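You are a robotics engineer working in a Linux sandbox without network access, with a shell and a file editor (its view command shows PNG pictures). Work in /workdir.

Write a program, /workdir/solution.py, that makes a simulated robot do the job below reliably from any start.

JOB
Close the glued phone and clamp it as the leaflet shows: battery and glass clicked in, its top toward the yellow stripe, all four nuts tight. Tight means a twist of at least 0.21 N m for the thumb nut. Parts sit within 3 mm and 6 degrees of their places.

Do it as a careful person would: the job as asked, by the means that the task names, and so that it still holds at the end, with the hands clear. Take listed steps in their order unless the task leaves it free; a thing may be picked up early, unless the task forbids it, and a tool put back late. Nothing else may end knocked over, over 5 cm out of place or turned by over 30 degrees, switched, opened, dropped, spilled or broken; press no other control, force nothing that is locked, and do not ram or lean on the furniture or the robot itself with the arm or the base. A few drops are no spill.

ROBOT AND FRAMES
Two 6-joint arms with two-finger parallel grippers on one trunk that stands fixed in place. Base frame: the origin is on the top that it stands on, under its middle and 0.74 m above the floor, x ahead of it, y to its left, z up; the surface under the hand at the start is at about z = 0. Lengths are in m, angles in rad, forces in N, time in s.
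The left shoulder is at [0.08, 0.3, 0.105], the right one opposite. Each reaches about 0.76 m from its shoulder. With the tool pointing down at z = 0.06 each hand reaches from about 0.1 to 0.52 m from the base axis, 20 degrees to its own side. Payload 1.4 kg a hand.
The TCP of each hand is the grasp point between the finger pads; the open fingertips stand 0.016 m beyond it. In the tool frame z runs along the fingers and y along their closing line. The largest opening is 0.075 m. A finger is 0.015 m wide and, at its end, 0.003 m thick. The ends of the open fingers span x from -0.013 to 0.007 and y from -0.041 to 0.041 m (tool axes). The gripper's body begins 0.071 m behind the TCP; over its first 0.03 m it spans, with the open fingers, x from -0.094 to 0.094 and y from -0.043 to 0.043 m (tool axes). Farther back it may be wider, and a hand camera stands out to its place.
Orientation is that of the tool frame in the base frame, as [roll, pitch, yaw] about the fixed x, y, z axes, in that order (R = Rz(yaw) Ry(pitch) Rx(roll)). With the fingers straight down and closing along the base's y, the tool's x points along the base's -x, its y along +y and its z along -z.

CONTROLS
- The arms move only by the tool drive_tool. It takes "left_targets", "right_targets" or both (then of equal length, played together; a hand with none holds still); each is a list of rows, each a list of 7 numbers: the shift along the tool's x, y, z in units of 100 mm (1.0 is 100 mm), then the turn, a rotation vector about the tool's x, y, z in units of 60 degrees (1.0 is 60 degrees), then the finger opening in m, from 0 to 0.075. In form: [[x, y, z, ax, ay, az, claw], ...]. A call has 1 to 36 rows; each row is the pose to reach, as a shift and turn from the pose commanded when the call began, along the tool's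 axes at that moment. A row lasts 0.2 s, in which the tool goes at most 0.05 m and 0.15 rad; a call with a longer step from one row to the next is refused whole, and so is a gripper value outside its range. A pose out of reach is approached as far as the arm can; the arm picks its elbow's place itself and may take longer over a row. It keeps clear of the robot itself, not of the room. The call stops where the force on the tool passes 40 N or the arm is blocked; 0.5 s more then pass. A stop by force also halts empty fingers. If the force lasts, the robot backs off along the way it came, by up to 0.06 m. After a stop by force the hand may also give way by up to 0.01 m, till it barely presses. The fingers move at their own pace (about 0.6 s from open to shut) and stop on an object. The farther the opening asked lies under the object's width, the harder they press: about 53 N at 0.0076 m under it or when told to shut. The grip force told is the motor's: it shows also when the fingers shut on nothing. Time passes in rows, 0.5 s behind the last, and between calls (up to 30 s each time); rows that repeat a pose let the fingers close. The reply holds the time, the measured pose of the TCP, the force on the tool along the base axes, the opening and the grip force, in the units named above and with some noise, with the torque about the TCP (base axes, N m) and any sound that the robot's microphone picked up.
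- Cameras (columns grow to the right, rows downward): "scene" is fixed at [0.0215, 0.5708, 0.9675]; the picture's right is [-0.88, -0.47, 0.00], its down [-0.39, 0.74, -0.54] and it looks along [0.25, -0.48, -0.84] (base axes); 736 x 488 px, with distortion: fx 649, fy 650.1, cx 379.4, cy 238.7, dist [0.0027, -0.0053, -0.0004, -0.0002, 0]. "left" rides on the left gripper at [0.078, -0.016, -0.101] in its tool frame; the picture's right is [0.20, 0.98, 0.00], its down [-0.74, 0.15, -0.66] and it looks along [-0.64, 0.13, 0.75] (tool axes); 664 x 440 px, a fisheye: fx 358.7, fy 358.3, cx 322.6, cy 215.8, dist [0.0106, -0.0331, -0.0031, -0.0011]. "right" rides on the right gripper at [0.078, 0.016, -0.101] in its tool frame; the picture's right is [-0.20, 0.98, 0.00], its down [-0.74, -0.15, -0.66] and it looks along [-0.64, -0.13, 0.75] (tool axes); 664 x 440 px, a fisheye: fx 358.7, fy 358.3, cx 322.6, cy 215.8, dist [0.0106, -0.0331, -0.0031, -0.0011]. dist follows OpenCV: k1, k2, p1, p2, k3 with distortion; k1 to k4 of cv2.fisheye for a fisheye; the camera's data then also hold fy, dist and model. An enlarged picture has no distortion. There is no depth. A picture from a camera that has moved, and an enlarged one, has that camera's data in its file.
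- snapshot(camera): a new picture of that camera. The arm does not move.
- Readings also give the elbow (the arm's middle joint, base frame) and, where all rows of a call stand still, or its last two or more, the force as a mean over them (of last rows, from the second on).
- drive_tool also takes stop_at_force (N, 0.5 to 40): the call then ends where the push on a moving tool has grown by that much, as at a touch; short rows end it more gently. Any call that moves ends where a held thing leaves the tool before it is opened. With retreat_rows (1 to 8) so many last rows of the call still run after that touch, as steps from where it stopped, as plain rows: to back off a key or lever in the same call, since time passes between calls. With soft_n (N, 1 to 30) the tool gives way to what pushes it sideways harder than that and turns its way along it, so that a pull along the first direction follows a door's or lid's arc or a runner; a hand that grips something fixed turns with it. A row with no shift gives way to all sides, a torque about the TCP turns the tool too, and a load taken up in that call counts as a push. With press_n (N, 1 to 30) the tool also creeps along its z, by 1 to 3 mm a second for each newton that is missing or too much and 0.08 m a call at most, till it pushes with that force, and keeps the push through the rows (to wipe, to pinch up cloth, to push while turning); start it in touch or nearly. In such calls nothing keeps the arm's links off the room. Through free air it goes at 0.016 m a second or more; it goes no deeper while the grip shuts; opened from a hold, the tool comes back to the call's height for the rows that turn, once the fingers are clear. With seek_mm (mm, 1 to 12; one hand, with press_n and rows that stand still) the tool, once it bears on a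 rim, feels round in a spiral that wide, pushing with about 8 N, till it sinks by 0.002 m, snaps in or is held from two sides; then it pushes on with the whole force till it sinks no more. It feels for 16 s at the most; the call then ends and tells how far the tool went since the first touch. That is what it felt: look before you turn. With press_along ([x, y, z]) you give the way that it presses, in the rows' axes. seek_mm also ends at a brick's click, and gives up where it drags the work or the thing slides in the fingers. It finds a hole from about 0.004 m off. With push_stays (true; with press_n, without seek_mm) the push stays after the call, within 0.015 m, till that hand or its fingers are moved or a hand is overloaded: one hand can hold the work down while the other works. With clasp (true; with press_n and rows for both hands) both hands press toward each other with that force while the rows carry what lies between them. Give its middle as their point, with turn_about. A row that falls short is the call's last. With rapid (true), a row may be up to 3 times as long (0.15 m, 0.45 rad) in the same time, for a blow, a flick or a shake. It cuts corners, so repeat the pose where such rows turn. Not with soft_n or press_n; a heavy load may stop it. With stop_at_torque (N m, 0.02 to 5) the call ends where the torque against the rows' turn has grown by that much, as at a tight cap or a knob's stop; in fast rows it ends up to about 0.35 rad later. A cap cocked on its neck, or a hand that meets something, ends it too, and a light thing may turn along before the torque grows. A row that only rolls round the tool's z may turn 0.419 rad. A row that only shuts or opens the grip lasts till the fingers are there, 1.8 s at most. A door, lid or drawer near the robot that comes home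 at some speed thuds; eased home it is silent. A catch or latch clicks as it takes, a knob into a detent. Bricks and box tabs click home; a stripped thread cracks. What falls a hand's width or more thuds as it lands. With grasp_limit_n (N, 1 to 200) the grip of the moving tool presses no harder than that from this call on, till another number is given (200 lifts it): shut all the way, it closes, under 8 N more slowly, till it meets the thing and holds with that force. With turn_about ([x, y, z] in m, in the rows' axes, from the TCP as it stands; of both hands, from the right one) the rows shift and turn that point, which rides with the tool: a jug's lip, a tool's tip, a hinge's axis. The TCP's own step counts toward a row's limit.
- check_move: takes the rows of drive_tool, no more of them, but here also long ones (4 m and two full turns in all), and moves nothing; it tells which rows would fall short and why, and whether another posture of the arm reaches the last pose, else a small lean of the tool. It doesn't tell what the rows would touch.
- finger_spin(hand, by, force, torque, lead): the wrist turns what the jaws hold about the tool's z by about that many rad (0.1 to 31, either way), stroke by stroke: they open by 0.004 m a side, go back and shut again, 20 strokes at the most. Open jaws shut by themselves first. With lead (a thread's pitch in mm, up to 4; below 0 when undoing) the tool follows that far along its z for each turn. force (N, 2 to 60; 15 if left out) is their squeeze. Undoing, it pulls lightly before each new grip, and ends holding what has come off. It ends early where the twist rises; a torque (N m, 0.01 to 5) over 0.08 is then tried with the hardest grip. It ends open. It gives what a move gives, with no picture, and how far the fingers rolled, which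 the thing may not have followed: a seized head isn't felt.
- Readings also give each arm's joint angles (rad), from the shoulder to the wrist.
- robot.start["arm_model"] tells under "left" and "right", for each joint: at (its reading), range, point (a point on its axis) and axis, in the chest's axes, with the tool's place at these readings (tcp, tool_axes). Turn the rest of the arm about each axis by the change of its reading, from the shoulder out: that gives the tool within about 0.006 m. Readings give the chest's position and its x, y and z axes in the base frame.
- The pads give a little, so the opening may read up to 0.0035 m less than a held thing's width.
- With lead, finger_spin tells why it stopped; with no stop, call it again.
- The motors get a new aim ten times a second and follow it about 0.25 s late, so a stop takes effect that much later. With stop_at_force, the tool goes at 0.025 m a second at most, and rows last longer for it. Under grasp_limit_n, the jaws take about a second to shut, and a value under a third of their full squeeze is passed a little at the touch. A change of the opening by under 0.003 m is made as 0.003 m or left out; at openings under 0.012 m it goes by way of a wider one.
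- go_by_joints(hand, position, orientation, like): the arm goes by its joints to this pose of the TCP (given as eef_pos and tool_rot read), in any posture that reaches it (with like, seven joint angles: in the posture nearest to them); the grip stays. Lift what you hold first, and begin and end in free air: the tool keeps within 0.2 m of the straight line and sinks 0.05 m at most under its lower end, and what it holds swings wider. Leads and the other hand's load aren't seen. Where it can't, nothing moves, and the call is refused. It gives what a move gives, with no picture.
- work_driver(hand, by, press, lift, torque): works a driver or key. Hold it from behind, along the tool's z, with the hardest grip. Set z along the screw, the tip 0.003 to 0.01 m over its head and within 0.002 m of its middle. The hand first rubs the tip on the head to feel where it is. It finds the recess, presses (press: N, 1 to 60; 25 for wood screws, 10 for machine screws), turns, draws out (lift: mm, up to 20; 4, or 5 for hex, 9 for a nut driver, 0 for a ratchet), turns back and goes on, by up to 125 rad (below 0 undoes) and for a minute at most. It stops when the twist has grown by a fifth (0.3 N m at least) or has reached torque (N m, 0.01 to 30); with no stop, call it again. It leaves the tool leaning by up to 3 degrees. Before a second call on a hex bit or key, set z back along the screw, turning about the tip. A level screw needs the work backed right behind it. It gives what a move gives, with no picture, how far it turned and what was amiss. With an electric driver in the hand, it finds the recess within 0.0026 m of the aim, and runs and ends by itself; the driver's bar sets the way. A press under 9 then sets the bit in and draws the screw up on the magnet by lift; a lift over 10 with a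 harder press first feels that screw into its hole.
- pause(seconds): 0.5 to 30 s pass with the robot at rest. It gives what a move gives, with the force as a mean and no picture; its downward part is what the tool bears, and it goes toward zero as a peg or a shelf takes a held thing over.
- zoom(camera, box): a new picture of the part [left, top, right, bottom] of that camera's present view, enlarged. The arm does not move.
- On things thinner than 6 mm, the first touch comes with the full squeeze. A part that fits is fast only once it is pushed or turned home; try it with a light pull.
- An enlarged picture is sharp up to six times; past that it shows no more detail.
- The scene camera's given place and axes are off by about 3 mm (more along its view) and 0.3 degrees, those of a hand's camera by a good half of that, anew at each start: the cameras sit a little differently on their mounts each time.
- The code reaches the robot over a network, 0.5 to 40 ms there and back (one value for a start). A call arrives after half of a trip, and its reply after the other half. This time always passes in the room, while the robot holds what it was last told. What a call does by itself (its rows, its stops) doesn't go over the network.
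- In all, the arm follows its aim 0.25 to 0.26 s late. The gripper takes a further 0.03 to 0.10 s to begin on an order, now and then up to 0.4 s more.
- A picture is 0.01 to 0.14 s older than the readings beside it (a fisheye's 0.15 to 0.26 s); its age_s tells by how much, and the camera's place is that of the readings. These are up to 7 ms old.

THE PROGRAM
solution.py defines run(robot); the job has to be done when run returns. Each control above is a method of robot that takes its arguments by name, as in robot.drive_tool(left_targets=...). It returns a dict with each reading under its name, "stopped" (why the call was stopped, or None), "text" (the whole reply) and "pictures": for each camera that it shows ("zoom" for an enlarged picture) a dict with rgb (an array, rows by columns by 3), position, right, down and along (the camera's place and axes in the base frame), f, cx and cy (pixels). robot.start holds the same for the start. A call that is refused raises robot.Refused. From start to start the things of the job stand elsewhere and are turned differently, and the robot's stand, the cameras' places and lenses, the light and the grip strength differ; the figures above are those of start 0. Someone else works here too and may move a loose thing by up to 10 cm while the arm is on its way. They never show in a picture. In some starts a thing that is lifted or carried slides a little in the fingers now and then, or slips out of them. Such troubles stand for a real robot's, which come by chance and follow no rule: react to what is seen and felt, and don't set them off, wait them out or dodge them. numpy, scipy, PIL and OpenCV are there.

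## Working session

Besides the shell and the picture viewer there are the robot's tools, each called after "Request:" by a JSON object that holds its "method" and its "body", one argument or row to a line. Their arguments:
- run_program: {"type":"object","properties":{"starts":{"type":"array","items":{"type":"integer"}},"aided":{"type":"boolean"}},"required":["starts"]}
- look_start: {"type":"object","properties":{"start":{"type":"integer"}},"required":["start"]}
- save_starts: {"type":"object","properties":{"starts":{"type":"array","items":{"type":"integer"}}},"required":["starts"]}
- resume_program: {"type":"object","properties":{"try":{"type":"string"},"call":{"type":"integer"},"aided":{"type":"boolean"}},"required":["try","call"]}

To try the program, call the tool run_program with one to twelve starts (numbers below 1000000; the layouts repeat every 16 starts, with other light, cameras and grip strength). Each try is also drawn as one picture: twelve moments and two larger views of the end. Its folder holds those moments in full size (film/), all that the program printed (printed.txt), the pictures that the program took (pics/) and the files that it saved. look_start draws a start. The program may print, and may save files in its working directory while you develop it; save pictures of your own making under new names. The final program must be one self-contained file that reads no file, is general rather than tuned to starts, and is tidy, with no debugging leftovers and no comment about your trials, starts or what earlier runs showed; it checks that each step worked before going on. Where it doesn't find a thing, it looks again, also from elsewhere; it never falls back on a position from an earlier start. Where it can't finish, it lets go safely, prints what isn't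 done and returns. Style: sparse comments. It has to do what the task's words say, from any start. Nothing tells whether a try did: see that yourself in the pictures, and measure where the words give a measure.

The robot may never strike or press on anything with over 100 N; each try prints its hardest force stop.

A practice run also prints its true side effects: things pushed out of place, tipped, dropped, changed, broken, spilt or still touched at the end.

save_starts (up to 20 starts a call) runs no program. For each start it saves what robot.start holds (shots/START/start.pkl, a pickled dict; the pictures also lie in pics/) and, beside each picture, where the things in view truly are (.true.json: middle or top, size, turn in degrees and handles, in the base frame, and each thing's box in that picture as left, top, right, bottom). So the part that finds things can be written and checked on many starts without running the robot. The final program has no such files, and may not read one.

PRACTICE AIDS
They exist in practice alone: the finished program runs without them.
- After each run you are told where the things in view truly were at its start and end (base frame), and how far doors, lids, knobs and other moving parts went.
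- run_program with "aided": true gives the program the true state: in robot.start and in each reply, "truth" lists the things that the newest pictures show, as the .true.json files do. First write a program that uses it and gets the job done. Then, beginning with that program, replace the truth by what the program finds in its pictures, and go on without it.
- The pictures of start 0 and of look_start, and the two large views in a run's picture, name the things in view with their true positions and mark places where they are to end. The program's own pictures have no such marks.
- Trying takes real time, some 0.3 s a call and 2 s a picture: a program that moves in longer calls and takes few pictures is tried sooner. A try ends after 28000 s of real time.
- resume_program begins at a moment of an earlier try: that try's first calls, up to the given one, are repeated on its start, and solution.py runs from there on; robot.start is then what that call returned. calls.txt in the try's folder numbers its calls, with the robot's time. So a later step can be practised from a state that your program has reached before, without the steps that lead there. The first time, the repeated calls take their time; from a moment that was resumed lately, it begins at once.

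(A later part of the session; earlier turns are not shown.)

```bash
cd /workdir; cat src/gg_survey.py src/h_job.py
```

```text
# ---------------------------------------------------------------- finding things

ANYWHERE = np.array([3e4, 3e4, 0, 0, 0, 1e4])
HALF_TABLE = 0.65


class Survey(Bench):
    def __init__(self, robot):
        super().__init__(robot)
        self.leaflet = self.spots = self.probe = None
        self.views, self.mats, self.surveyed = [], [], False

    def find_leaflet(self):
        """The leaflet stands at the middle of the table's far side; a wall runs along the table's left edge."""
        for eye in [self.scene, self.scene, *self.arms]:
            picture, fits = self.wire.picture(eye.name), []
            for x in np.arange(0.42, 0.72, 0.03):
                for y in np.arange(-0.33, 0.34, 0.03):
                    fits.append(Body(LEAFLET, inv(eye.camera()) @ shift(x, y, 0), spread=loose(15, 15, 2, 0.3, 0.3, 1)))
                    fit([picture], fits[-1:], (24, 12, 5))
            best = max(fits, key=lambda b: b.matched)
            if best.support > 0.62:
                self.leaflet = shift(*(eye.camera() @ best.pose)[:2, 3], 0)
                break
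            for arm in self.arms:
                self.park(arm)
        else:
            raise Trouble("can't find the leaflet")
        slabs = [(rect(x - 12, 250, -222, 222), (x + 4) * 1.75) for x in range(0, 150, 4)]
        slabs += [(rect(-900, 400, HALF_TABLE / MM - 10, 1200), 300), (rect(190, 500, -1200, 1200), 300)]
        self.fixtures += [apply(self.leaflet, MM * np.c_[outline, np.full(4, z)]) for outline, z in slabs]
        grid = np.array([(x, y, 0) for x in np.arange(0.06, 0.68, 0.02) for y in np.arange(-0.9, 0.9, 0.02)])
        self.spots = grid[self.on_table(grid, 0.03)]

    def on_table(self, points, margin=0.0):
        x, y, _ = apply(inv(self.leaflet), points).T
        behind = (x > -margin) & (np.abs(y) < 0.21 + margin)
        return (np.abs(y) < HALF_TABLE - margin) & (x < 0.2 - margin) & (np.asarray(points).T[0] > margin) & ~behind

    def in_view(self, eye, camera, points):
        X = apply(inv(camera), points)
        shown = self.first[eye.name].shows(X, 8)
        for body in eye.hand() if eye is not self.scene else ():
            back = inv(body.pose)
            shown[shown] = ~body.shape.hides(back[:3, 3], apply(back, X[shown]), 1 * MM)
        return shown

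    def list_views(self, arm):
        """High poses of a hand, each with the spots of the table that it shows well."""
        terrain, cloud, root = self.terrain(), hand_cloud(WIDE_OPEN), ROOT[arm.name] * [1, 1, 0]
        for az in np.arange(-105, 106, 15) * DEG:
            for r in (0.16, 0.22, 0.28, 0.34, 0.40):
                for roll in np.arange(-90, 91, 45) * DEG:
                    poses = np.array([tool_down(root + [r * np.cos(az), r * np.sin(az), z], az + roll) for z in (0.17, 0.15, 0.13)])
                    q = arm.joints(poses)
                    good = (leeway(q) > 2 * DEG) & (terrain.clearance(poses, cloud, 25) > 0.02)
                    T = poses[good.argmax()]
                    if good.any() and T[0, 3] > 0.1 and T[1, 3] * np.sign(root[1]) > -0.08 and terrain.elbow_room(arm, q[good])[0]:
                        camera = T @ arm.mount
                        shown = np.linalg.norm(self.spots - camera[:3, 3], axis=1) < 1.6 * camera[2, 3]
                        for x, y in ring(0, 0, 0.03, 4):
                            shown[shown] = self.in_view(arm, camera, self.spots[shown] + [x, y, 0])
                        self.views.append((arm, T, q[good.argmax()], shown))

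    # ------------------------------------------------------------ one picture

    def guesses(self, eye, picture, kinds):
        """Where the marks of these kinds stand out: the kind, and the mark's pose before the camera."""
        camera = eye.camera()
        spots = self.spots[self.in_view(eye, camera, self.spots)]
        if eye is not self.scene:
            spots = spots[np.linalg.norm(spots - camera[:3, 3], axis=1) < 2 * camera[2, 3]]
        if not len(spots):
            return
        low = spots.min(0) - 0.06
        colours = top_view(picture, camera, low, spots.max(0) + 0.06, 15 * MM)
        for kind in kinds:
            found = np.array([flat(*(low[:2] + cell * CELL), 15 * MM, yaw) for cell, yaw in marks(colours, kind)]).reshape(-1, 4, 4)
            found = inv(camera) @ found[self.in_view(eye, camera, found[:, :3, 3]) & self.on_table(found[:, :3, 3])]
            found = [T for T in found if tinted(picture, kind, T @ shift(-kind.mark[1] * MM, 0, -kind.mark[2] * MM))]
            yield from ((kind, T) for T in found[:12 if kind is SLEEVE else 6])

    def taken(self, eye, kind, T):
        """Whether a known thing already accounts for what is seen there."""
        for part in self.lying():
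            off = apply(inv(part.pose), T[:3, 3])[:2]
            if part.kind is kind:
                spread = self.belief.expect(eye, part)[1][:2]
                if off @ np.linalg.solve(spread @ spread.T + np.eye(2) * (8 * MM) ** 2, off) < 9:
                    return True
            if part.kind is not BASE and kind is not BAR and part.kind.radius > kind.radius:
                if (np.abs(off) < 0.8 * part.kind.size[:2]).all():
                    return True
        return any(s.part and s.kind is kind and norm((self.base.pose @ s.seat - T)[:2, 3]) < 28 * MM for s in self.slots)

    def confirm(self, eye, picture, kind, mark, height, sigma):
        """Fits a kind at a guess, as lying at this height, and looks closer; returns the new part or None."""
        origin, mark = eye.camera()[:3, 3], eye.camera() @ mark
        ray = mark[:3, 3] - origin
        place = origin + ray * (height + kind.mark[2] * MM - origin[2]) / ray[2]
        turns = {1: (0, 180), 12: (0, 10, 20)}.get(kind.turns, (0,))
        poses = [flat(*place[:2], height, yaw_of(mark) + a * DEG) @ shift(-kind.mark[1] * MM, 0, 0) for a in turns]
        if any(self.taken(eye, kind, T) for T in poses):
            return None
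        part = self.probe = self.probe or Part(self.belief, kind, poses[0], sigma)
        part.kind = kind

        def attempt(T):
            part.put(T, np.maximum(sigma, ANYWHERE))
            self.belief.pin(eye, part, 6)
            return self.match(eye, [picture], part, tries=3)

        bodies, gain = attempt(max(poses, key=lambda T: attempt(T)[0][part].matched) if len(poses) > 1 else poses[0])
        body = bodies[part]
        if not self.proven(body, kind, 0.1) or not tinted(picture, kind, body.pose):
            return None
        fit([self.zoom(eye, apply(eye.camera() @ body.pose, kind.shape.points))], list(bodies.values()), (2, 1.2))
        if not self.proven(body, kind) or self.taken(eye, kind, eye.camera() @ body.pose):
            return None
        self.parts.append(part)
        self.probe = None
        self.trust(eye, part, bodies, gain)
        return part

    @staticmethod
    def proven(body, kind, grace=0.0):
        enough = 0.3 if kind is BASE else 0.7 if kind.radius < 0.05 else 0.55
        return body.support > kind.proof - grace and body.shown > enough and norm(body.z) < 5

    def review(self, eye, picture):
        """Learns about the arm from the known parts in a picture, and drops those that are gone."""
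        for part in sorted(self.lying(), key=lambda p: -p.kind.radius):
            camera = eye.camera()
            if self.in_view(eye, camera, part.pose[None, :3, 3])[0]:
                bodies, gain = self.match(eye, [picture], part)
                if self.proven(bodies[part], part.kind):
                    self.trust(eye, part, bodies, gain)
                elif eye is not self.scene and bodies[part].shown > 0.8 and norm((camera - part.pose)[:3, 3]) < 1.6 * camera[2, 3]:
                    if not self.look(eye, part):
                        self.forget(part)

    def spot(self, eye, kinds, laid_out=False):
        """Adds the new parts of these kinds that a picture shows; laid out, they are still where they were put for the job."""
        picture = self.wire.picture(eye.name)
        self.review(eye, picture)
        for kind, mark in list(self.guesses(eye, picture, kinds)):
            if kind is BASE:
                rests = [] if self.base in self.parts else [(0, ON_TABLE)]
            elif laid_out and kind is not PAD:
                rests = [(0 if kind.mat is None else STAND, ON_TABLE)]
            else:
                rests = [(5 * MM, ANYHOW)]
                if self.base and norm((eye.camera() @ mark - self.base.pose)[:2, 3]) < BASE.radius:
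                    rests += [(z * MM, ANYHOW) for z in (18, 32, 46)]
            for height, sigma in rests:
                part = self.confirm(eye, picture, kind, mark, height, sigma)
                if part:
                    self.base = part if kind is BASE else self.base
                    if kind.mat is not None and abs(part.pose[2, 3] - STAND) < 4 * MM and not part.moves:
                        self.mats.append(apply(part.pose, MM * np.c_[kind.mat, np.zeros(4)]))
                    break

    # ------------------------------------------------------------ many pictures

    def missing(self):
        """The kinds of which fewer parts are known than the job takes."""
        return [k for k in KINDS if sum(p.kind is k for p in self.parts) < max(sum(s.kind is k for s in self.slots), 1)]

    def search(self, kinds, found, near=None, laid_out=False, limit=36):
        """Goes from view to view, the most promising first, till found() holds."""
        def worth(view):
            arm, _, q, shown = view
            return need[shown].sum() / (1 + 0.25 * np.abs(q - arm.link)[[0, 5]].sum() + 0.4 * (not arm.busy))

        need, views = np.ones(len(self.spots)), list(self.views)
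        if near is not None:
            need += 40 * np.exp(-(np.linalg.norm(self.spots - near, axis=1) / 0.11) ** 2)
        for _ in range(limit):
            if found():
                break
            arm, T, _, shown = views.pop(int(np.argmax([worth(view) for view in views])))
            self.travel(arm, T, None if arm.held else WIDE_OPEN)
            self.spot(arm, kinds, laid_out)
            need[shown] *= 0.15
        return found()

    def seek(self, kind):
        """Makes sure that a loose part of this kind is known."""
        def found():
            return any(p.kind is kind for p in self.lying())

        near = self.lost.get(kind, self.leaflet[:3, 3] - [0.2, 0, 0] if kind is BASE else None)
        for limit in (6, 30):
            if not self.search([kind], found, near, limit=limit):
                for arm in self.arms:
                    self.park(arm)
                self.spot(self.scene, [kind])
        if not found():
            raise Stuck(f"can't find the {kind.name}")

    def calibrate(self, arm):
        """Views the base with the wrist rolled three ways."""
        terrain, root = self.terrain(), ROOT[arm.name] * [1, 1, 0]
        out = (self.base.pose[:3, 3] - root) * [1, 1, 0]
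        for roll, height in ((0, 0.14), (55, 0.13), (-55, 0.12), (0, 0.11)):
            p = root + unit(out) * min(norm(out) - 0.03, 0.46) + height * UP
            T = tool_down(p, np.arctan2(out[1], out[0]) + roll * DEG * (1 if norm(out) < 0.52 else 0.6))
            if terrain.clearance(arm.model(arm.reach(T), arm.x)[None], hand_cloud(WIDE_OPEN), 15)[0] > 0.01:
                self.travel(arm, T)
                self.look(arm, self.base, tries=14)

    def survey(self):
        if not self.views:
            self.find_leaflet()
            for arm in self.arms:
                self.park(arm)
                self.wire.pause()
                self.find_fingers(arm, [self.first[arm.name], self.wire.picture(arm.name)])
            for arm in self.arms:
                self.list_views(arm)
        self.spot(self.scene, [BASE])
        self.seek(BASE)
        for arm in sorted(self.arms, key=lambda a: norm(self.base.pose[:3, 3] - ROOT[a.name])):
            self.calibrate(arm)
        self.search(KINDS, lambda: not self.missing(), laid_out=True, limit=22)
        self.surveyed = True


# ---------------------------------------------------------------- choosing what to move, and how

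ROOM = 14 * MM
LOOSE_ROOM = 5 * MM
DETOUR = 3.0

# A part is taken as turned by way_in; it goes to a slot as turned by way_out or, with no slot, to that pose on the table.
Move = namedtuple("Move", "cost part arm grip way_in slot way_out")


def cheapest(moves):
    return min(filter(None, moves), key=lambda move: move.cost, default=None)


class Planner(Survey):
    def __init__(self, robot):
        super().__init__(robot)
        self.slots = [Slot(CRADLE, -50.7, 0, 15.4, 180, 22.5, 15, 0.7), Slot(CRADLE, 50.7, 0, 15.4, 0, 22.5, 15, 0.7),
                      Slot(PHONE, 0, 0, 23, 0, 38, 23, 0.9), Slot(BATTERY, 1.7, 0, 26, 0, 26, 26.5, 0.45),
                      Slot(GLASS, 0, 0, 30, 0, 36.5, 31, 0.7), Slot(PAD, 0, 0, 32.6, 0, 38, 32.6, 0.8)]
        self.slots += [Slot(SLEEVE, x, y, 15.4, 0, STUD_TOP, 21, 0.6) for x, y in STUDS]
        self.slots += [Slot(BAR, x, 0, 43.5, 0, STUD_TOP, 44.5, 0.6) for x in (-42, 42)]
        self.slots += [Slot(NUT, x, y, 53.6, 0, STUD_TOP, 58, 0.45) for x, y in STUDS]
        self.phone = self.slots[2]

    def above(self, slot, lift):
        """The pose of a part lifted from its place; battery and glass go by the phone."""
        T = slot.pose
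        if slot.kind in (BATTERY, GLASS):
            T = flat(*self.phone.seat[:2, 3], 0, yaw_of(self.phone.seat)) @ T
        return self.base.pose @ raised(T, lift)

    def options(self, kind, T, lift, room, terrain, onward=0):
        """For each arm and grip: the lowest strain over the part's like turns, and that turn.

        The hand must be able to go on clockwise by onward such turns, and had better manage one more."""
        found = {}
        for arm in self.arms:
            for grip in kind_grips(kind) if norm((T[:3, 3] - ROOT[arm.name])[:2]) < 0.7 else ():
                cost = strain(arm, T @ kind.alike @ grip.pose, lift, grip.width + room, terrain)
                if onward:
                    cost = np.max([np.roll(cost, k) for k in range(onward + 1)], 0) + np.isinf(np.roll(cost, onward + 1))
                if np.isfinite(cost.min()):
                    found[arm, grip] = (cost.min() + grip.cost / 2, kind.alike[cost.argmin()])
        return found

    def takes(self, part, terrain):
        return self.options(part.kind, part.resting, 20 * MM, ROOM, terrain)

    def gives(self, slot, terrain):
        lift = slot.entry + 6 * MM - slot.drop
        return self.options(slot.kind, self.above(slot, slot.drop), lift, LOOSE_ROOM, terrain, 2 * (slot.kind is NUT))

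    def put_down(self, part, takes, gives=None, avoid=None):
        """The easiest move to a free pose on the table from which one of the grips in gives can take the part on."""
        def costs(options, room, terrain):
            keys = [k for arm in self.arms for k in sorted((k for k in options if k[0] is arm), key=lambda k: options[k][0])[:6]]
            return keys, np.array([options[arm, grip][0] + strain(arm, poses @ grip.pose, 20 * MM, grip.width + room, terrain)
                                   for arm, grip in keys])

        if not takes or gives == {}:
            return None
        terrain, size = self.terrain(without=[part], mats=self.mats), part.kind.size
        outline = np.array([(x, y, 0) for x in np.linspace(-size[0], size[0], int(size[0] / 0.009) + 2)
                            for y in np.linspace(-size[1], size[1], int(size[1] / 0.009) + 2)])
        spots = self.spots[self.on_table(self.spots, part.kind.radius + 0.03)]
        if avoid is not None:
            spots = spots[np.linalg.norm(spots - avoid.pose[:3, 3], axis=1) > avoid.kind.radius + part.kind.radius + 0.07]
        poses = (np.array([shift(*p) for p in spots])[:, None] @ NUT.alike).reshape(-1, 4, 4)
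        poses = np.concatenate([some[terrain.clearance(some, outline, 12) > -MM] for some in np.array_split(poses, 20)])
        if not len(poses):
            return None
        extra = np.linalg.norm(poses[:, :3, 3] - part.pose[:3, 3], axis=1) * 2
        extra += np.concatenate([terrain.clearance(some, outline, 28) < -MM for some in np.array_split(poses, 20)])
        for ground in (None, terrain):
            keys, there = costs(takes, LOOSE_ROOM, ground)
            total = extra + there.min(0) + costs(gives or takes, ROOM, ground)[1].min(0)
            order = np.argsort(total)[:300]
            poses, extra, best = poses[order], extra[order], keys[there[:, order[0]].argmin()]
        return Move(total.min() + DETOUR, part, *best, takes[best][1], None, poses[0]) if np.isfinite(total.min()) else None

    def plan(self, parts, slots, without=()):
        """The easiest move toward one of the slots: straight there, or first to a handier pose on the table."""
        terrain = self.terrain(without=[*without, *(p for p in parts if p.pose[2, 3] > STAND + 2 * MM)])
        gives = {slot: self.gives(slot, terrain) for slot in slots}
        takes = {part: self.takes(part, self.terrain(without=[part, *without])) for part in parts}
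        best = cheapest(Move(takes[part][key][0] + cost, part, *key, takes[part][key][1], slot, way)
                        for part in parts for slot in slots for key, (cost, way) in gives[slot].items() if key in takes[part])
        if best and (best.cost < DETOUR or best.part.moves):
            return best
        anywhere = dict(sorted((item for slot in slots for item in gives[slot].items()), key=lambda item: -item[1][0]))
        return cheapest([best] + [self.put_down(part, takes[part], anywhere) for part in parts if part.moves < 3])

    def choose(self, kind):
        """The next move for this kind, if need be that of another part out of the way."""
        slots = [s for s in self.slots if s.kind is kind and not s.part]
        parts = [p for p in self.lying() if p.kind is kind]
        move = self.plan(parts, slots)
        pairs = [(part, other) for part in parts for other in self.lying() if other not in (part, self.base)]
        for part, other in sorted(pairs, key=lambda p: norm((p[0].pose - p[1].pose)[:2, 3]) - p[1].kind.radius)[:5]:
            if not move and other.moves < 3 and self.plan([part], slots, [other]):
                move = self.put_down(other, self.takes(other, self.terrain(without=[other])), avoid=part)
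        return move


# ---------------------------------------------------------------- taking and placing

class Handling(Planner):
    def take(self, move):
        part, arm, grip = move.part, move.arm, move.grip

        def goal(lift=0.0):
            return raised(part.pose @ move.way_in @ grip.pose, lift)

        def sight(**options):
            if part not in self.parts or not self.look(arm, part, **options):
                self.forget(part)
                raise Trouble(f"the {part.kind.name} isn't where it was")

        above = part.kind.height - apply(grip.pose, [0, 0, TIP])[2] + 8 * MM
        self.travel(arm, goal(above + 14 * MM), WIDE_OPEN)
        known = set(self.parts)
        self.spot(arm, [k for k in KINDS if any(s.kind is k and not s.part for s in self.slots)])
        sight(tries=10)
        if set(self.parts) - known:
            raise Trouble("there is a new part nearby")
        arm.glide(goal(above), jaws=min(grip.width + ROOM, WIDE_OPEN))
        sight()
        arm.settle(goal(above), [1.5, 1.5, 3, 1.5, 1.5, 1.5])
        arm.glide(goal(1.5 * MM), 6 * MM)
        sight()
        arm.settle(goal(), [1.2, 1.2, part.kind.give, 0.9, 0.9, 1.2])
        held = inv(arm.pose) @ part.pose @ move.way_in
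        arm.set_jaws(0.0, rest=3)
        if abs(arm.opening - grip.width + 1.5 * MM) > 3.5 * MM:
            raise Trouble("missed the grip")
        arm.held, arm.grip = part, shift(0, -apply(held @ grip.pose, [0, 0, TIP])[1], 0) @ held
        arm.glide(raised(arm.pose, 18 * MM), 5 * MM)

    def let_go(self, arm):
        arm.held = None
        arm.set_jaws(min(arm.opening + 1.5 * MM + LOOSE_ROOM, WIDE_OPEN))
        self.withdraw(arm)

    def withdraw(self, arm):
        arm.glide(raised(arm.pose, 16 * MM), 4 * MM, rest=0)
        arm.glide(raised(arm.pose, 20 * MM), 8 * MM, WIDE_OPEN)

    def set_down(self, arm, T):
        """Lowers the held part till the table stops it."""
        part = arm.held
        self.travel(arm, raised(T, 30 * MM) @ inv(arm.grip))
        self.review(arm, self.wire.picture(arm.name))
        for lift in (8, 2, -1, -4, -7, -10, -14):
            goal = raised(T, lift * MM) @ inv(arm.grip)
            arm.glide(goal, 4 * MM)
            if lift < 0 and arm.miss(goal, arm.grip[:3, 3])[2] < -3 * MM:
                break
        here = arm.pose @ arm.grip
        part.put(flat(*here[:2, 3], 0, yaw_of(here)), ON_TABLE)
        part.moves += 1
        self.let_go(arm)
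        if not self.look(arm, part, tries=10):
            self.forget(part)

    def see_base(self, arm, focus=None, **options):
        seen = self.look(arm, self.base, focus, **options)
        if not seen:
            self.forget(self.base)
            raise Trouble("the base isn't where it was")
        return seen

    def sight_load(self, arm, slot, slip):
        """Sees the held part and the clamp in one view."""
        extra = {self.phone.part: 2 * AS_SEEN} if slot.kind is BATTERY else {}
        for slip, tries in ((slip, 8 if slip > 1 else 3), (5, 24)):
            here = arm.pose @ arm.grip
            focus = np.vstack([apply(raised(here, z), slot.kind.shape.points) for z in (0, -12 * MM)])
            seen = self.see_base(arm, focus, slip=slip, extra=extra, tries=tries)
            if seen[arm.held].support > 0.5:
                for part in extra:
                    part.slot.seat = seen[part].local
                return
        raise Trouble("can't see the part in the hand")

    def offset(self, arm, slot, way):
        """How the held part lies to its place, in mm and degrees."""
        return unstep(inv(self.above(slot, 0) @ way) @ arm.pose @ arm.grip) / UNITS

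    def line_up(self, arm, slot, way, lift, height=1.5):
        yaw = 30 if slot.kind in (SLEEVE, NUT) else slot.tolerance / slot.kind.radius * MM / DEG
        for attempt in range(5):
            self.sight_load(arm, slot, 0.7)
            tolerance = np.array([slot.tolerance, slot.tolerance, height, 1.2, 1.2, yaw]) * (1 + 0.1 * attempt)
            if arm.settle(self.above(slot, lift) @ way @ inv(arm.grip), tolerance, arm.grip[:3, 3], tries=5) == 0:
                break

    def insert(self, arm, slot, way):
        def go(lift, pace):
            goal = self.above(slot, lift) @ way @ inv(arm.grip)
            arm.glide(goal, pace)
            return -arm.miss(goal, arm.grip[:3, 3])[2]

        clear = max(slot.entry + 14 * MM, STUD_TOP * MM + 6 * MM - slot.pose[2, 3])
        self.travel(arm, self.above(slot, clear) @ way @ inv(arm.grip))
        self.sight_load(arm, slot, 2.0)
        for _ in range(5):
            go(slot.entry + 3 * MM, 6 * MM)
            self.line_up(arm, slot, way, slot.entry + 3 * MM)
            if slot.entry - slot.drop < 10 * MM or go(slot.entry - 6 * MM, 3 * MM) < 3.5 * MM:
                go(slot.drop, 4 * MM)
                if slot.kind is BATTERY:
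                    self.line_up(arm, slot, way, slot.drop + 0.3 * MM, 0.8)
                self.sight_load(arm, slot, 1.0)
                off = self.offset(arm, slot, way)
                if off[2] < slot.drop / MM + 2.5 and norm(off[:2]) < 2.5:
                    return
        raise Trouble("the part won't go in")

    def assign(self, part, slot, way, lift=0.0):
        slot.part, part.slot, slot.seat = part, slot, inv(self.base.pose) @ self.above(slot, lift) @ way
        slot.tries = 0

    def overlook(self, slot, fresh):
        """An arm whose camera has the slot in view: the one that is there, or the easiest to bring."""
        T = self.base.pose @ slot.seat
        for arm in self.arms:
            if arm.busy and not fresh and norm((arm.pose - T)[:2, 3]) < 0.04:
                return arm
        terrain, choices = self.terrain(), []
        for arm in self.arms:
            for tilt in TILTS:
                poses = np.array([tool_down([*T[:2, 3], 0.1], a, tilt) for a in np.arange(0, 360, 30) * DEG])
                costs = strain(arm, poses, 0, WIDE_OPEN, terrain) + (tilt / (18 * DEG)) ** 2
                costs += 3 * np.array([norm(rotvec(inv(arm.pose) @ P)) < 0.7 for P in poses]) * arm.busy
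                choices.append((costs.min(), arm, poses[costs.argmin()]))
        _, arm, goal = min(choices, key=lambda c: c[0])
        self.travel(arm, goal, WIDE_OPEN)
        return arm

    def see_seat(self, arm, slot, spread, tries=8):
        """How the slot's part lies to its place (mm, degrees), or None if it isn't seen."""
        focus = apply(self.base.pose @ slot.seat, slot.kind.shape.points)
        seen = self.see_base(arm, focus, extra={slot.part: spread}, tries=tries)
        if seen[slot.part].support < 0.6:
            return None
        slot.seat = seen[slot.part].local
        offs = [unstep(inv(self.above(slot, 0) @ way) @ self.base.pose @ slot.seat) / UNITS for way in slot.kind.alike]
        return min(offs, key=lambda off: abs(off[5]))

    def inspect(self, slot):
        """Makes sure that a part sits in its place and returns its height over it; otherwise the part counts as loose again."""
        highest = {PAD: 2.5, BAR: 2.5, NUT: 7.0}.get(slot.kind, 1.3)
        for fresh in (False, True):
            arm = self.overlook(slot, fresh)
            for spread, tries in ((SEATED, 8), (ASKEW, 24)):
                off = self.see_seat(arm, slot, spread, tries)
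                if off is not None and norm(off[:2]) < 2.2 and off[2] < highest and norm(off[3:5]) < 3:
                    if abs(off[5]) < 4 or slot.kind.turns > 2:
                        return off[2] * MM
        part = self.vacate(slot)
        if off is None:
            self.forget(part)
        raise Trouble(f"the {slot.kind.name} doesn't sit right")

    def vacate(self, slot):
        part = slot.part
        part.put(self.base.pose @ slot.seat, SEATED * 2)
        slot.part = part.slot = None
        return part
```

```bash
cd /workdir; cat src/i_fasten.py; cat dev/load.py dev/hooks.py dev/fake.py dev/t14.py dev/t22.py dev/t23.py
```

```text
# ---------------------------------------------------------------- clicking in and screwing down

CLICK = 1.5 * MM
PITCH = 1 * MM
NUT_RESTS, NUT_RUNS = 5.7 * MM, 0.15 * MM
NUT_ROOM = 11 * MM
TIGHT = 0.35
NOTCH = 5 * DEG


class Fastening(Handling):
    def __init__(self, robot):
        super().__init__(robot)
        self.drag = {arm: [0.05] for arm in self.arms}

    def press(self, slot, x):
        """Pushes on the part with the fingertips, harder and harder till it snaps."""
        def goal(lift):
            return self.base.pose @ slot.seat @ shift(x, 0, slot.kind.height + lift) @ grip.pose

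        terrain, choices = self.terrain(without=[slot.part]), []
        for arm in self.arms:
            for grip in (Grip((0, 0, 0, yaw, 13, 0), tilt) for yaw in range(0, 360, 30) for tilt in TILTS):
                cost = strain(arm, goal(0)[None], 20 * MM, grip.width, terrain)[0] + 2 * grip.cost + 0.3 * (not arm.busy)
                if np.isfinite(cost) and leeway(arm.loaded(arm.joints(goal(0)), -36 * UP)) > 0:
                    choices.append((cost, arm, grip))
        if not choices:
            raise Trouble("out of reach")
        _, arm, grip = min(choices, key=lambda c: c[0])
        self.travel(arm, goal(30 * MM), grip.width)
        self.see_base(arm)
        arm.glide(goal(4 * MM), 6 * MM)
        self.see_base(arm)
        arm.settle(goal(4 * MM), [1.5, 1.5, 2, 2, 2, 4])
        arm.glide(goal(-2 * MM), 2 * MM)
        touch, push = inverse(arm.name, arm.reading), 0.0
        for level in (8, 12, 16, 20, 23, 26, 29, 32, 34):
            start, push = push, push + np.clip(level - arm.force[2], 1, 9)
            if arm.send([arm.loaded(touch, -f * UP) for f in (*np.linspace(start, push, 3), push, push)]):
                push = 0.0
            if not push or "snap" in self.wire.sounds:
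                break
        arm.send([arm.loaded(touch, -f * UP) for f in np.linspace(push, -2, 6)])
        self.withdraw(arm)

    def click_in(self, slot):
        """Presses till the part is heard to snap and seen to have sunk; a part that won't is placed anew."""
        while self.inspect(slot) > (-0.3 if "snap" in self.wire.sounds else -0.9) * MM:
            if slot.tries == 3:
                self.vacate(slot)
                raise Trouble(f"the {slot.kind.name} won't click in")
            self.wire.sounds, slot.tries = "", slot.tries + 1
            self.press(slot, (0, 18 * MM, -18 * MM)[slot.tries - 1])
            slot.seat = raised(slot.seat, -CLICK * (1 if "snap" in self.wire.sounds else 0.3))
        self.wire.sounds = ""

    def spans(self, arm, grip, slot, terrain):
        """For each like turn of the nut, how far the hand can turn on clockwise from there."""
        yaws = yaw_of(slot.seat) + np.arange(0, 2 * np.pi - NOTCH / 2, NOTCH)
        poses = self.above(slot, 0) @ np.array([turn("z", yaw) for yaw in yaws]) @ grip.pose
        able = np.isfinite(strain(arm, poses, 20 * MM, grip.width + NUT_ROOM, terrain))
        spans = np.cumprod([np.roll(able, k) for k in range(len(yaws))], 0)[1:].sum(0) * NOTCH
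        return yaws[::6], spans[::6]

    def twist(self, arm, grip, slot, start, end, **options):
        """Turns the hand about a stud from one (yaw, lift) to another."""
        start, end = np.array(start), np.array(end)
        pace = 0.33 if abs(grip.tilt) < 6 * DEG else 0.2
        steps = (start + s * (end - start) for s in easing(abs(end - start)[0] / pace))
        way = [arm.joints(self.above(slot, lift) @ turn("z", yaw) @ grip.pose) for yaw, lift in steps]
        return arm.attempt(way, rapid=True, **options)

    def engage(self, move):
        """Starts the thread with the nut still in the grip that brought it."""
        arm, slot = move.arm, move.slot
        self.assign(arm.held, slot, move.way_out, NUT_RESTS)
        arm.held = None
        yaws, spans = self.spans(arm, move.grip, slot, self.terrain(without=[slot.part]))
        span = np.clip(spans[0], 60 * DEG, 150 * DEG)
        sunk = span / (2 * np.pi) * PITCH
        self.twist(arm, move.grip, slot, (yaws[0], slot.drop), (yaws[0] - span, slot.drop - sunk), stop_at_torque=0.3)
        slot.seat = raised(slot.seat, -sunk) @ turn("z", -span)
        arm.set_jaws(move.grip.width + NUT_ROOM, rest=1)
        self.withdraw(arm)

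    def stroke(self, arm, grip, slot, first, last, lift):
        """Turns the gripped nut fast while it is far from the bar, then by steps; returns the yaw reached and the twist."""
        def at(yaw):
            return yaw, lift - (first - yaw) / (2 * np.pi) * PITCH - (1 * MM if lift > NUT_RESTS - 0.6 * MM else 0)

        yaw, twist = max(last, first - max(lift - NUT_RUNS, 0) / PITCH * 2 * np.pi), 0.0
        if yaw < first and self.twist(arm, grip, slot, at(first), at(yaw), stop_at_torque=0.3):
            now = yaw_of(inv(self.base.pose) @ arm.pose @ inv(grip.pose))
            return first - np.clip(wrap(first - now - 2) + 2, 0, first - last), twist
        if yaw == last and lift > 1.5 * MM:
            self.drag[arm].append(arm.torque[2])
        while yaw > last and twist < TIGHT:
            yaw, before = max(last, yaw - np.clip((TIGHT + 0.05 - twist) / 0.016, 3, 20) * DEG), yaw
            if self.twist(arm, grip, slot, at(before), at(yaw)):
                break
            twist = arm.torque[2] - np.median(self.drag[arm])
        return yaw, twist

    def tighten(self, slot):
        lift, terrain, choices = self.inspect(slot), self.terrain(without=[slot.part]), []
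        for arm in self.arms:
            for grip in kind_grips(NUT):
                yaws, spans = self.spans(arm, grip, slot, terrain)
                worth = spans.max() / DEG - 25 * grip.cost - 3 * abs(grip.tilt) / DEG + 20 * arm.busy
                choices += [(worth, arm, grip, yaws[spans.argmax()], spans.max())] if spans.max() > 29 * DEG else []
        if not choices:
            raise Trouble("out of reach")
        _, arm, grip, first, span = max(choices, key=lambda c: c[0])
        last = first - (span + DEG) // (30 * DEG) * 30 * DEG

        def ready(height):
            return self.above(slot, lift + height) @ turn("z", first) @ grip.pose

        self.travel(arm, ready(24 * MM), grip.width + NUT_ROOM)
        self.see_base(arm)
        arm.settle(ready(20 * MM), [1.5, 1.5, 5, 2, 2, 3])
        arm.glide(ready(0), 5 * MM)
        twist, idle, lowest = 0.0, 0.0, lift
        while idle < 700 * DEG:
            off = self.see_seat(arm, slot, np.array([0.4, 0.4, 0.7, 0.3, 0.3, 8]), 6)
            if off is None:
                raise Trouble("can't see the nut")
            lift = off[2] * MM
            if lift < lowest - 0.3 * MM:
                idle, lowest = 0.0, lift
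            arm.settle(ready(0), [1.2, 1.2, 1.2, 1.5, 1.5, 3])
            arm.set_jaws(0.0, rest=1)
            if abs(arm.opening - grip.width + 1 * MM) > 3.5 * MM:
                raise Trouble("missed the grip")
            yaw, twist = self.stroke(arm, grip, slot, first, last, lift)
            lift -= (first - yaw) / (2 * np.pi) * PITCH
            slot.seat = raised(slot.pose, lift) @ turn("z", yaw)
            arm.set_jaws(grip.width + NUT_ROOM, rest=1)
            if twist >= TIGHT:
                self.withdraw(arm)
                if self.inspect(slot) > 0.8 * MM:
                    raise Trouble("the nut jams above the bar")
                return
            idle += max(first - yaw, 60 * DEG)
            if self.twist(arm, grip, slot, (yaw, lift), (first, lift)):
                raise Trouble("the hand is blocked")
        raise Trouble("the nut doesn't go down")


# ---------------------------------------------------------------- the job

class Job(Fastening):
    def __init__(self, robot):
        super().__init__(robot)
        self.move = None

    def advance(self, kind):
        """One step toward having all parts of this kind in place."""
        self.seek(BASE)
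        if self.move and self.move.arm.held:
            self.unload()
        slot = next((s for s in self.slots if s.kind is kind and s.part and not s.done), None)
        if slot:
            {BATTERY: self.click_in, GLASS: self.click_in, NUT: self.tighten}.get(kind, self.inspect)(slot)
            slot.done = True
            return
        self.seek(kind)
        move = self.move = self.choose(kind)
        if not move:
            for part in [p for p in self.lying() if p.kind is kind]:
                self.forget(part)
            raise Trouble(f"can't get at the {kind.name}")
        self.take(move)
        if not move.slot:
            return self.set_down(move.arm, move.way_out)
        self.insert(move.arm, move.slot, move.way_out)
        if kind is NUT:
            return self.engage(move)
        self.assign(move.part, move.slot, move.way_out)
        self.wire.sounds = ""
        self.let_go(move.arm)

    def unload(self):
        """Puts what is in the hand on the table."""
        move = self.move
        move.part.pose = move.arm.pose @ move.arm.grip
        aside = self.put_down(move.part, {(move.arm, move.grip): (0.0, None)})
        if not aside:
            raise Stuck(f"no room to put the {move.part.kind.name} down")
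        self.set_down(move.arm, aside.way_out)

    def recover(self):
        """Gets the hands free after a step went wrong, and notes a part that has slipped out."""
        self.wire.pause()
        move = self.move
        if move and move.arm.held and move.arm.opening < move.grip.width - 5 * MM:
            move.part.pose, move.arm.held = move.arm.pose @ move.arm.grip, None
            if move.slot and norm((move.part.pose - self.above(move.slot, 0))[:2, 3]) < 8 * MM:
                self.assign(move.part, move.slot, move.way_out, NUT_RESTS * (move.slot.kind is NUT))
            else:
                self.forget(move.part)
        for arm in self.arms:
            if arm.held:
                arm.glide(raised(arm.pose, max(0.09 - arm.pose[2, 3], 0)), 5 * MM)
            elif arm.busy and arm.pose[2, 3] < 0.1:
                self.let_go(arm)

    def persist(self, action, done):
        for _ in range(14):
            try:
                while not done():
                    action()
                return
            except Stuck:
                raise
            except Trouble as trouble:
                reason = trouble
                try:
                    self.recover()
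                except Trouble:
                    continue
        raise Stuck(reason)

    def assemble(self):
        self.persist(self.survey, lambda: self.surveyed)
        for kind in (CRADLE, PHONE, BATTERY, GLASS, PAD, SLEEVE, BAR, NUT):
            self.persist(lambda: self.advance(kind), lambda: all(s.done for s in self.slots if s.kind is kind))
        # A nut may have slackened as the other end of its bar was drawn down.
        for slot in self.slots[-4:]:
            slot.done = False
        self.persist(lambda: self.advance(NUT), lambda: all(s.done for s in self.slots))

    def retire(self):
        """Leaves the hands empty and clear of the work."""
        for action in [self.recover, lambda: self.move and self.move.arm.held and self.unload(),
                       *(lambda arm=arm: self.park(arm) for arm in self.arms)]:
            try:
                action()
            except Trouble:
                continue


def run(robot):
    job = Job(robot)
    try:
        job.assemble()
    except Trouble as trouble:
        print(f"Stopped: {trouble}. Not done:", ", ".join(s.kind.name for s in job.slots if not s.done))
    else:
        print("The phone is closed and clamped.")
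    job.retire()
import glob as _g
for _f in sorted(_g.glob('/workdir/src/*.py')): exec(compile(open(_f).read(),_f,'exec'))
exec(compile(open('/workdir/dev/hooks.py').read(),'hooks','exec'))
import pickle,time,os,sys,traceback
np.set_printoptions(precision=2,suppress=True,linewidth=200)
NAMES={'clamp base':BASE,'end cradle':CRADLE,'glued phone':PHONE,'front glass':GLASS,'slim battery pack':BATTERY,'pressure pad':PAD,'clamp bar':BAR,'stop sleeve':SLEEVE,'thumb nut':NUT}
def truepose(t): return flat(*t['centre'][:2],t['foot_top_z'][0],(t['yaw']+15*(t['name']=='thumb nut'))*DEG)
def draw(pic,bodies,k=1,crop=False):
    e=Edges(pic,bodies); im=cv2.resize(pic.rgb,None,fx=k,fy=k,interpolation=cv2.INTER_CUBIC)
    if len(e.X)==0: return im
    o,s=e.search(3*e.pixel); hit=((abs(o)<1.32*e.pixel)&(s>0.15)).any(1)
    for (u,v),h in zip(e.uv,hit): cv2.circle(im,(int(((u+.5)*k-.5)*16),int(((v+.5)*k-.5)*16)),14,(0,255,255) if h else (255,0,0),-1,cv2.LINE_AA,4)
    if crop:
        lo=np.maximum(e.uv.min(0)-15,0)*k; hi=(e.uv.max(0)+15)*k; im=im[int(lo[1]):int(hi[1]),int(lo[0]):int(hi[0])]
    return im
def tile(ims,name,cols=3,w=600,h=450):
    out=np.zeros((h*((len(ims)+cols-1)//cols),w*cols,3),'u1')
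    for i,m in enumerate(ims):
        k=min(w/m.shape[1],h/m.shape[0]); m=cv2.resize(m,(int(m.shape[1]*k),int(m.shape[0]*k)),interpolation=cv2.INTER_AREA if k<1 else cv2.INTER_CUBIC)
        out[i//cols*h:i//cols*h+m.shape[0],i%cols*w:i%cols*w+m.shape[1]]=m
    cv2.imwrite(name,out[...,::-1])
class DEV: calls=0; truth=[]; lastfit=None; t0=time.time(); log=None; keys=set(); job=None
def log(*a):
    if DEV.log is None: DEV.log=open('log.txt','w',buffering=1)
    DEV.log.write(f'[{DEV.calls}] '+' '.join(str(x) for x in a)+'\n')
def install():
    global fit,print
    print=log
    _call=Wire.call
    def call(self,control,**k):
        DEV.calls+=1; r=_call(self,control,**k)
        if r.get('truth'): DEV.truth=r['truth']
        new=[x for x in r if x not in DEV.keys and 'times;' not in x and x!='taken' and 'allow a turn' not in x]
        if DEV.keys and new: log('NEWKEYS',{x:r[x] for x in new if x not in('pictures','truth')})
        DEV.keys|=set(r)
        if r.get('stopped'): log('STOP',r['stopped'])
        for line in r['text'].splitlines():
            if 'times;' not in line and not line.startswith(('stops so far','t:','force','mean','left_','right_','chest','taken','left joints','right joints')): log('TEXT',line)
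        return r
    Wire.call=call
    _fit=fit
    def fit(pictures,bodies,reach):
        _fit(pictures,bodies,reach); DEV.lastfit=bodies; DEV.nfit=getattr(DEV,'nfit',0)+1
    _match=Bench.match
    def match(self,eye,pictures,part,**k):
        t=time.process_time(); n0=getattr(DEV,'nfit',0); r,gain=_match(self,eye,pictures,part,**k); B=list(r.values()); m=r[part]; held=eye.held
        log(' obs',eye.name,part.kind.name,'OK' if m.support>.6 else 'FAIL',f'sup {m.support:.2f} n {m.matched:.0f} z {norm(m.z):.1f}',np.round(m.delta/UNITS,1),
            *([f'held {r[held].support:.2f}',np.round(r['grip'].delta/UNITS,1)] if held else []),*[f'x {r[p].support:.2f}' for p in k.get('extra') or ()],f'fits {DEV.nfit-n0} {time.process_time()-t:.1f}s')
        os.makedirs('dbg',exist_ok=True); ims=[draw(p,B) for p in pictures]; H=max(i.shape[0] for i in ims)
        cv2.imwrite(f'dbg/{DEV.calls:04d}_{part.kind.name}.jpg',np.hstack([np.pad(i,((0,H-i.shape[0]),(0,0),(0,0))) for i in ims])[...,::-1],[1,85])
        with open('obs.pkl','ab') as f: pickle.dump(dict(call=DEV.calls,eye=eye.name,kind=part.kind.name,id=int(part.index[0]),link=getattr(eye,'link',None),q=inverse(eye.name,eye.reading) if eye.name!='scene' else None,mount=eye.mount,T=m.pose,cov=m.spread@m.cov@m.spread.T,sup=m.support,part=part.pose,held=held and held.kind.name,
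            bodies=[(k2 if isinstance(k2,str) else k2.kind.name,b.pose,b.seen,b.support) for k2,b in r.items()],npics=len(pictures),truth=tr(part.kind)),f)
        return r,gain
    Bench.match=match
    _settle=Arm.settle
    def settle(self,goal,tolerance,point=(0,0,TIP),**k):
        a=self.miss(goal,point)/UNITS; r=_settle(self,goal,tolerance,point,**k); log(' settle',r,np.round(a,1),'->',np.round(self.miss(goal,point)/UNITS,1)); return r
    Arm.settle=settle
def truth_survey(job):
    for arm in job.arms:
        job.park(arm)
    for arm in job.arms:
        pics=[job.first[arm.name],job.wire.picture(arm.name)]; m=arm.mount
        log('fingers',job.find_fingers(arm,pics),unstep(inv(m)@arm.mount)/UNITS)
    T=list(job.wire.robot.start['truth'])
    job.wire.picture('scene')
    for t in DEV.truth:
        if not any(o['name']==t['name'] and norm(np.array(o['centre'])-t['centre'])<0.004 for o in T): T.append(t)
    for t in T:
        if t['name'] in NAMES:
            k=NAMES[t['name']]; p=job.add(k,truepose(t),ANYHOW if k is PAD else ON_TABLE*[.3,.3,1,1,1,.3])
            if k is BASE: job.base=p
    if not any(p.kind is GLASS for p in job.parts):
        job.add(GLASS,[p for p in job.parts if p.kind is PHONE][0].pose@shift(0,0.096,0),ON_TABLE)
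    log([p.kind.name for p in job.parts])
def tr(name):
    return [(t['centre'],t['yaw'],t['tilt'],t['foot_top_z']) for t in DEV.truth if NAMES.get(t['name']) is name]
class _P(pickle.Pickler):
    def persistent_id(self,o):
        if isinstance(o,type) and globals().get(o.__name__) is o: return o.__name__
        if isinstance(o,Kind): return o.name.upper()
        if o is DEV.robot: return '@robot'
    def reducer_override(self,o):
        if not isinstance(o,type) and globals().get(type(o).__name__) is type(o):
            d=dict(o.__dict__)
            if 'blurs' in d: d['blurs']={}
            return object.__new__,(type(o),),d
        return NotImplemented
class _U(pickle.Unpickler):
    def persistent_load(self,n): return DEV.robot if n=='@robot' else globals()[n]
def _new(c): return object.__new__(c)
def save_state(job,tag=''):
    DEV.robot=job.wire.robot; r=job.wire.readings
    job.wire.readings={k:v for k,v in r.items() if k not in('pictures','truth')}
    with open(f'state_{DEV.calls}.pkl','wb') as f: _P(f).dump(job)
    log('STATE',tag)
def load_state(robot,run,call):
    DEV.robot=robot; DEV.calls=call
    job=_U(open(f'/workdir/runs/{run}/state_{call}.pkl','rb')).load()
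    if 't' in robot.start: job.wire.readings=robot.start
    return job
def loadpic(f):
    import json
    d=json.load(open(f+'.json')); d['rgb']=cv2.imread(f+'.png')[...,::-1].copy(); return Picture(d)
def multifit(p,shape,T,spread,n=30):
    rng=np.random.default_rng(0); best=None
    for k in range(n):
        b=Body(shape,inv(p.pose)@T,spread=spread); b.z=rng.normal(size=len(b.z))
        fit([p],[b],(16,8,4,2,1.2))
        if best is None or b.matched>best.matched: best=b
    return best
def ortho(p,T,z,x0,x1,y0,y1,k=10,grid=True):
    xs=np.arange(x0,x1,1/k)+.5/k; ys=np.arange(y1,y0,-1/k)-.5/k; X,Y=np.meshgrid(xs,ys)
    uv=p.project(apply(T,np.stack([X,Y,np.full_like(X,z)],-1)*MM)).astype('f4')
    im=cv2.remap(p.rgb,uv,None,cv2.INTER_CUBIC)
    if grid:
        for x in range(int(np.ceil(x0)),int(x1)):
            u=int((x-x0)*k); cv2.line(im,(u,0),(u,12 if x%5==0 else 5),(255,255,0))
            if x%5==0: cv2.putText(im,str(x),(u-8,24),0,.35,(255,255,0))
        for y in range(int(np.ceil(y0)),int(y1)):
            v=int((y1-y)*k); cv2.line(im,(0,v),(12 if y%5==0 else 5,v),(255,255,0))
            if y%5==0: cv2.putText(im,str(y),(14,v+4),0,.35,(255,255,0))
    return im
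# offline check of the planner on all layouts, with true places
exec(open('/workdir/dev/load.py').read())
import json,glob
def things(s):
    out=[]
    for f in sorted(glob.glob(f'/workdir/shots/{s}/pics/*.true.json')):
        for t in json.load(open(f))['things']:
            if not any(o['name']==t['name'] and norm(np.array(o['centre'])-t['centre'])<0.004 for o in out): out.append(t)
    return out
class R: pass
def fakejob(s):
    r=R(); r.start=pickle.load(open(f'/workdir/shots/{s}/start.pkl','rb')); job=Job(r)
    job.wire.picture=lambda n,box=None: job.first[n]; job.find_leaflet()
    def add(k,T):
        p=Part(job.belief,k,T,ON_TABLE); job.parts.append(p)
        if k is BASE: job.base=p
        if k.mat is not None: job.mats.append(apply(T,MM*np.c_[k.mat,np.zeros(4)]))
    for t in things(s):
        if t['name'] in NAMES: add(NAMES[t['name']],truepose(t))
    if not any(p.kind is GLASS for p in job.parts): add(GLASS,[p for p in job.parts if p.kind is PHONE][0].pose@shift(0,0.096,0))
    return job
def dryrun(job):
    out=[]
    for slot0 in job.slots:
        kind=slot0.kind
        if not any(p.kind is kind for p in job.lying()):
            out.append('?'+kind.name); slot=[x for x in job.slots if x.kind is kind and not x.part][0]; job.assign(Part(job.belief,kind,np.eye(4),ON_TABLE),slot,np.eye(4)); continue
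        for _ in range(6):
            m=job.choose(kind)
            if not m or m.slot: break
            m.part.pose=m.way_out; m.part.moves+=1; out.append(f'>{m.part.kind.name[:3]}{m.arm.name[0]}{m.grip.tilt/DEG:.0f}/{m.cost:.1f}')
        if m and m.slot:
            job.assign(m.part,m.slot,m.way_out); x=''
            if kind is NUT:
                te=job.terrain(without=[m.part]); x='['+str(int(job.spans(m.arm,m.grip,m.slot,te)[1][0]/DEG))+' %d@%d]'%max((int(job.spans(a,g,m.slot,te)[1].max()/DEG),-abs(g.tilt/DEG)) for a in job.arms for g in kind_grips(NUT))
            if m.cost>1 or x: out.append(f'{kind.name[:3]}{m.arm.name[0]}{m.grip.tilt/DEG:.0f}/{m.cost:.1f}'+x)
        else:
            out.append(kind.name.upper()); job.assign([p for p in job.lying() if p.kind is kind][0],[x for x in job.slots if x.kind is kind and not x.part][0],np.eye(4))
    return ' '.join(out)
exec(open('/workdir/dev/fake.py').read())
for s in map(int,sys.argv[1:]):
    job=fakejob(s); t=time.time(); print(s,dryrun(job),f'{time.time()-t:.0f}s',flush=True)
exec(open('/workdir/dev/load.py').read())
import re,collections
D=[d for f in _g.glob('/workdir/runs/019_*/probe.pkl') for d in pickle.load(open(f,'rb'))]
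why=collections.Counter(); R=[]
for name,az,roll,tilt,z,rs,txt in D:
    m=re.search(r'\(row (\d+): ([^;]*); short by ([\d.]+) m',txt)
    why[m.group(2) if m else txt[:40]]+=1
    if m and 'body' in m.group(2) and int(m.group(1))>4: R.append((name=='left',az,roll,tilt,z,rs[int(m.group(1))-4]+float(m.group(3))))
R=np.array(R)
if __name__=='__main__':
    print(why,len(R))
    import matplotlib; matplotlib.use('Agg'); import matplotlib.pyplot as plt
    f,ax=plt.subplots(2,4,figsize=(18,9))
    for a,t in zip(ax.flat,(-40,-35,-30,-25,-15,0,15,30)):
        S=R[R[:,3]==t]; c=a.scatter(S[:,2],S[:,5],c=S[:,4],cmap='jet',vmin=0,vmax=.14,s=20+abs(S[:,1])); a.set_title(t); a.grid()
    plt.savefig('/tmp/a.png')
__name__='x'
exec(open('/workdir/dev/t22.py').read())
from scipy.optimize import least_squares
for t in (-40,-35,-30,-25,-15,0,15,30):
    S=R[(R[:,3]==t)&(R[:,4]<0.02)]; S=S[np.argsort(abs(S[:,2]))]; print(t,' '.join(f'{abs(s[2]):.0f}:{s[5]*1000:.0f}' for s in S))
for z in (0.03,0.06,0.1,0.14):
    S=R[(R[:,3]==0)&(R[:,4]==z)]; S=S[np.argsort(abs(S[:,2]))]; print('z',z,' '.join(f'{abs(s[2]):.0f}:{s[5]*1000:.0f}' for s in S))
T=np.array([tool_down([r[5],0,r[4]],r[2]*DEG,r[3]*DEG)@shift(0,0,-TIP) for r in R])
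def gap(p):
    h=p[0]; S=p[1:].reshape(-1,4); C=np.vstack([S[:,:3],S[:,:3]*[1,-1,1]]); rad=np.r_[S[:,3],S[:,3]]
    X=C@np.swapaxes(T[:,:3,:3],1,2)+T[:,None,:3,3]*1000
    return (np.sqrt(X[...,0]**2+X[...,1]**2+np.maximum(X[...,2]-h,0)**2)-rad).min(1)
rng=np.random.default_rng(0)
for n in (2,3,4):
    best=None
    for k in range(30):
        p=np.r_[120,np.c_[rng.uniform(-80,50,n),rng.uniform(0,40,n),rng.uniform(-150,0,n),rng.uniform(60,100,n)].ravel()]
        r=least_squares(gap,p,loss='soft_l1',f_scale=2)
        if best is None or r.cost<best.cost: best=r
    print(n,best.x.round(),np.percentile(best.fun,[1,5,25,50,75,95,99]))
o=np.argsort(-best.fun)[:14]; print(np.c_[R[o,:4],R[o,4:]*1000,best.fun[o]].round())
```

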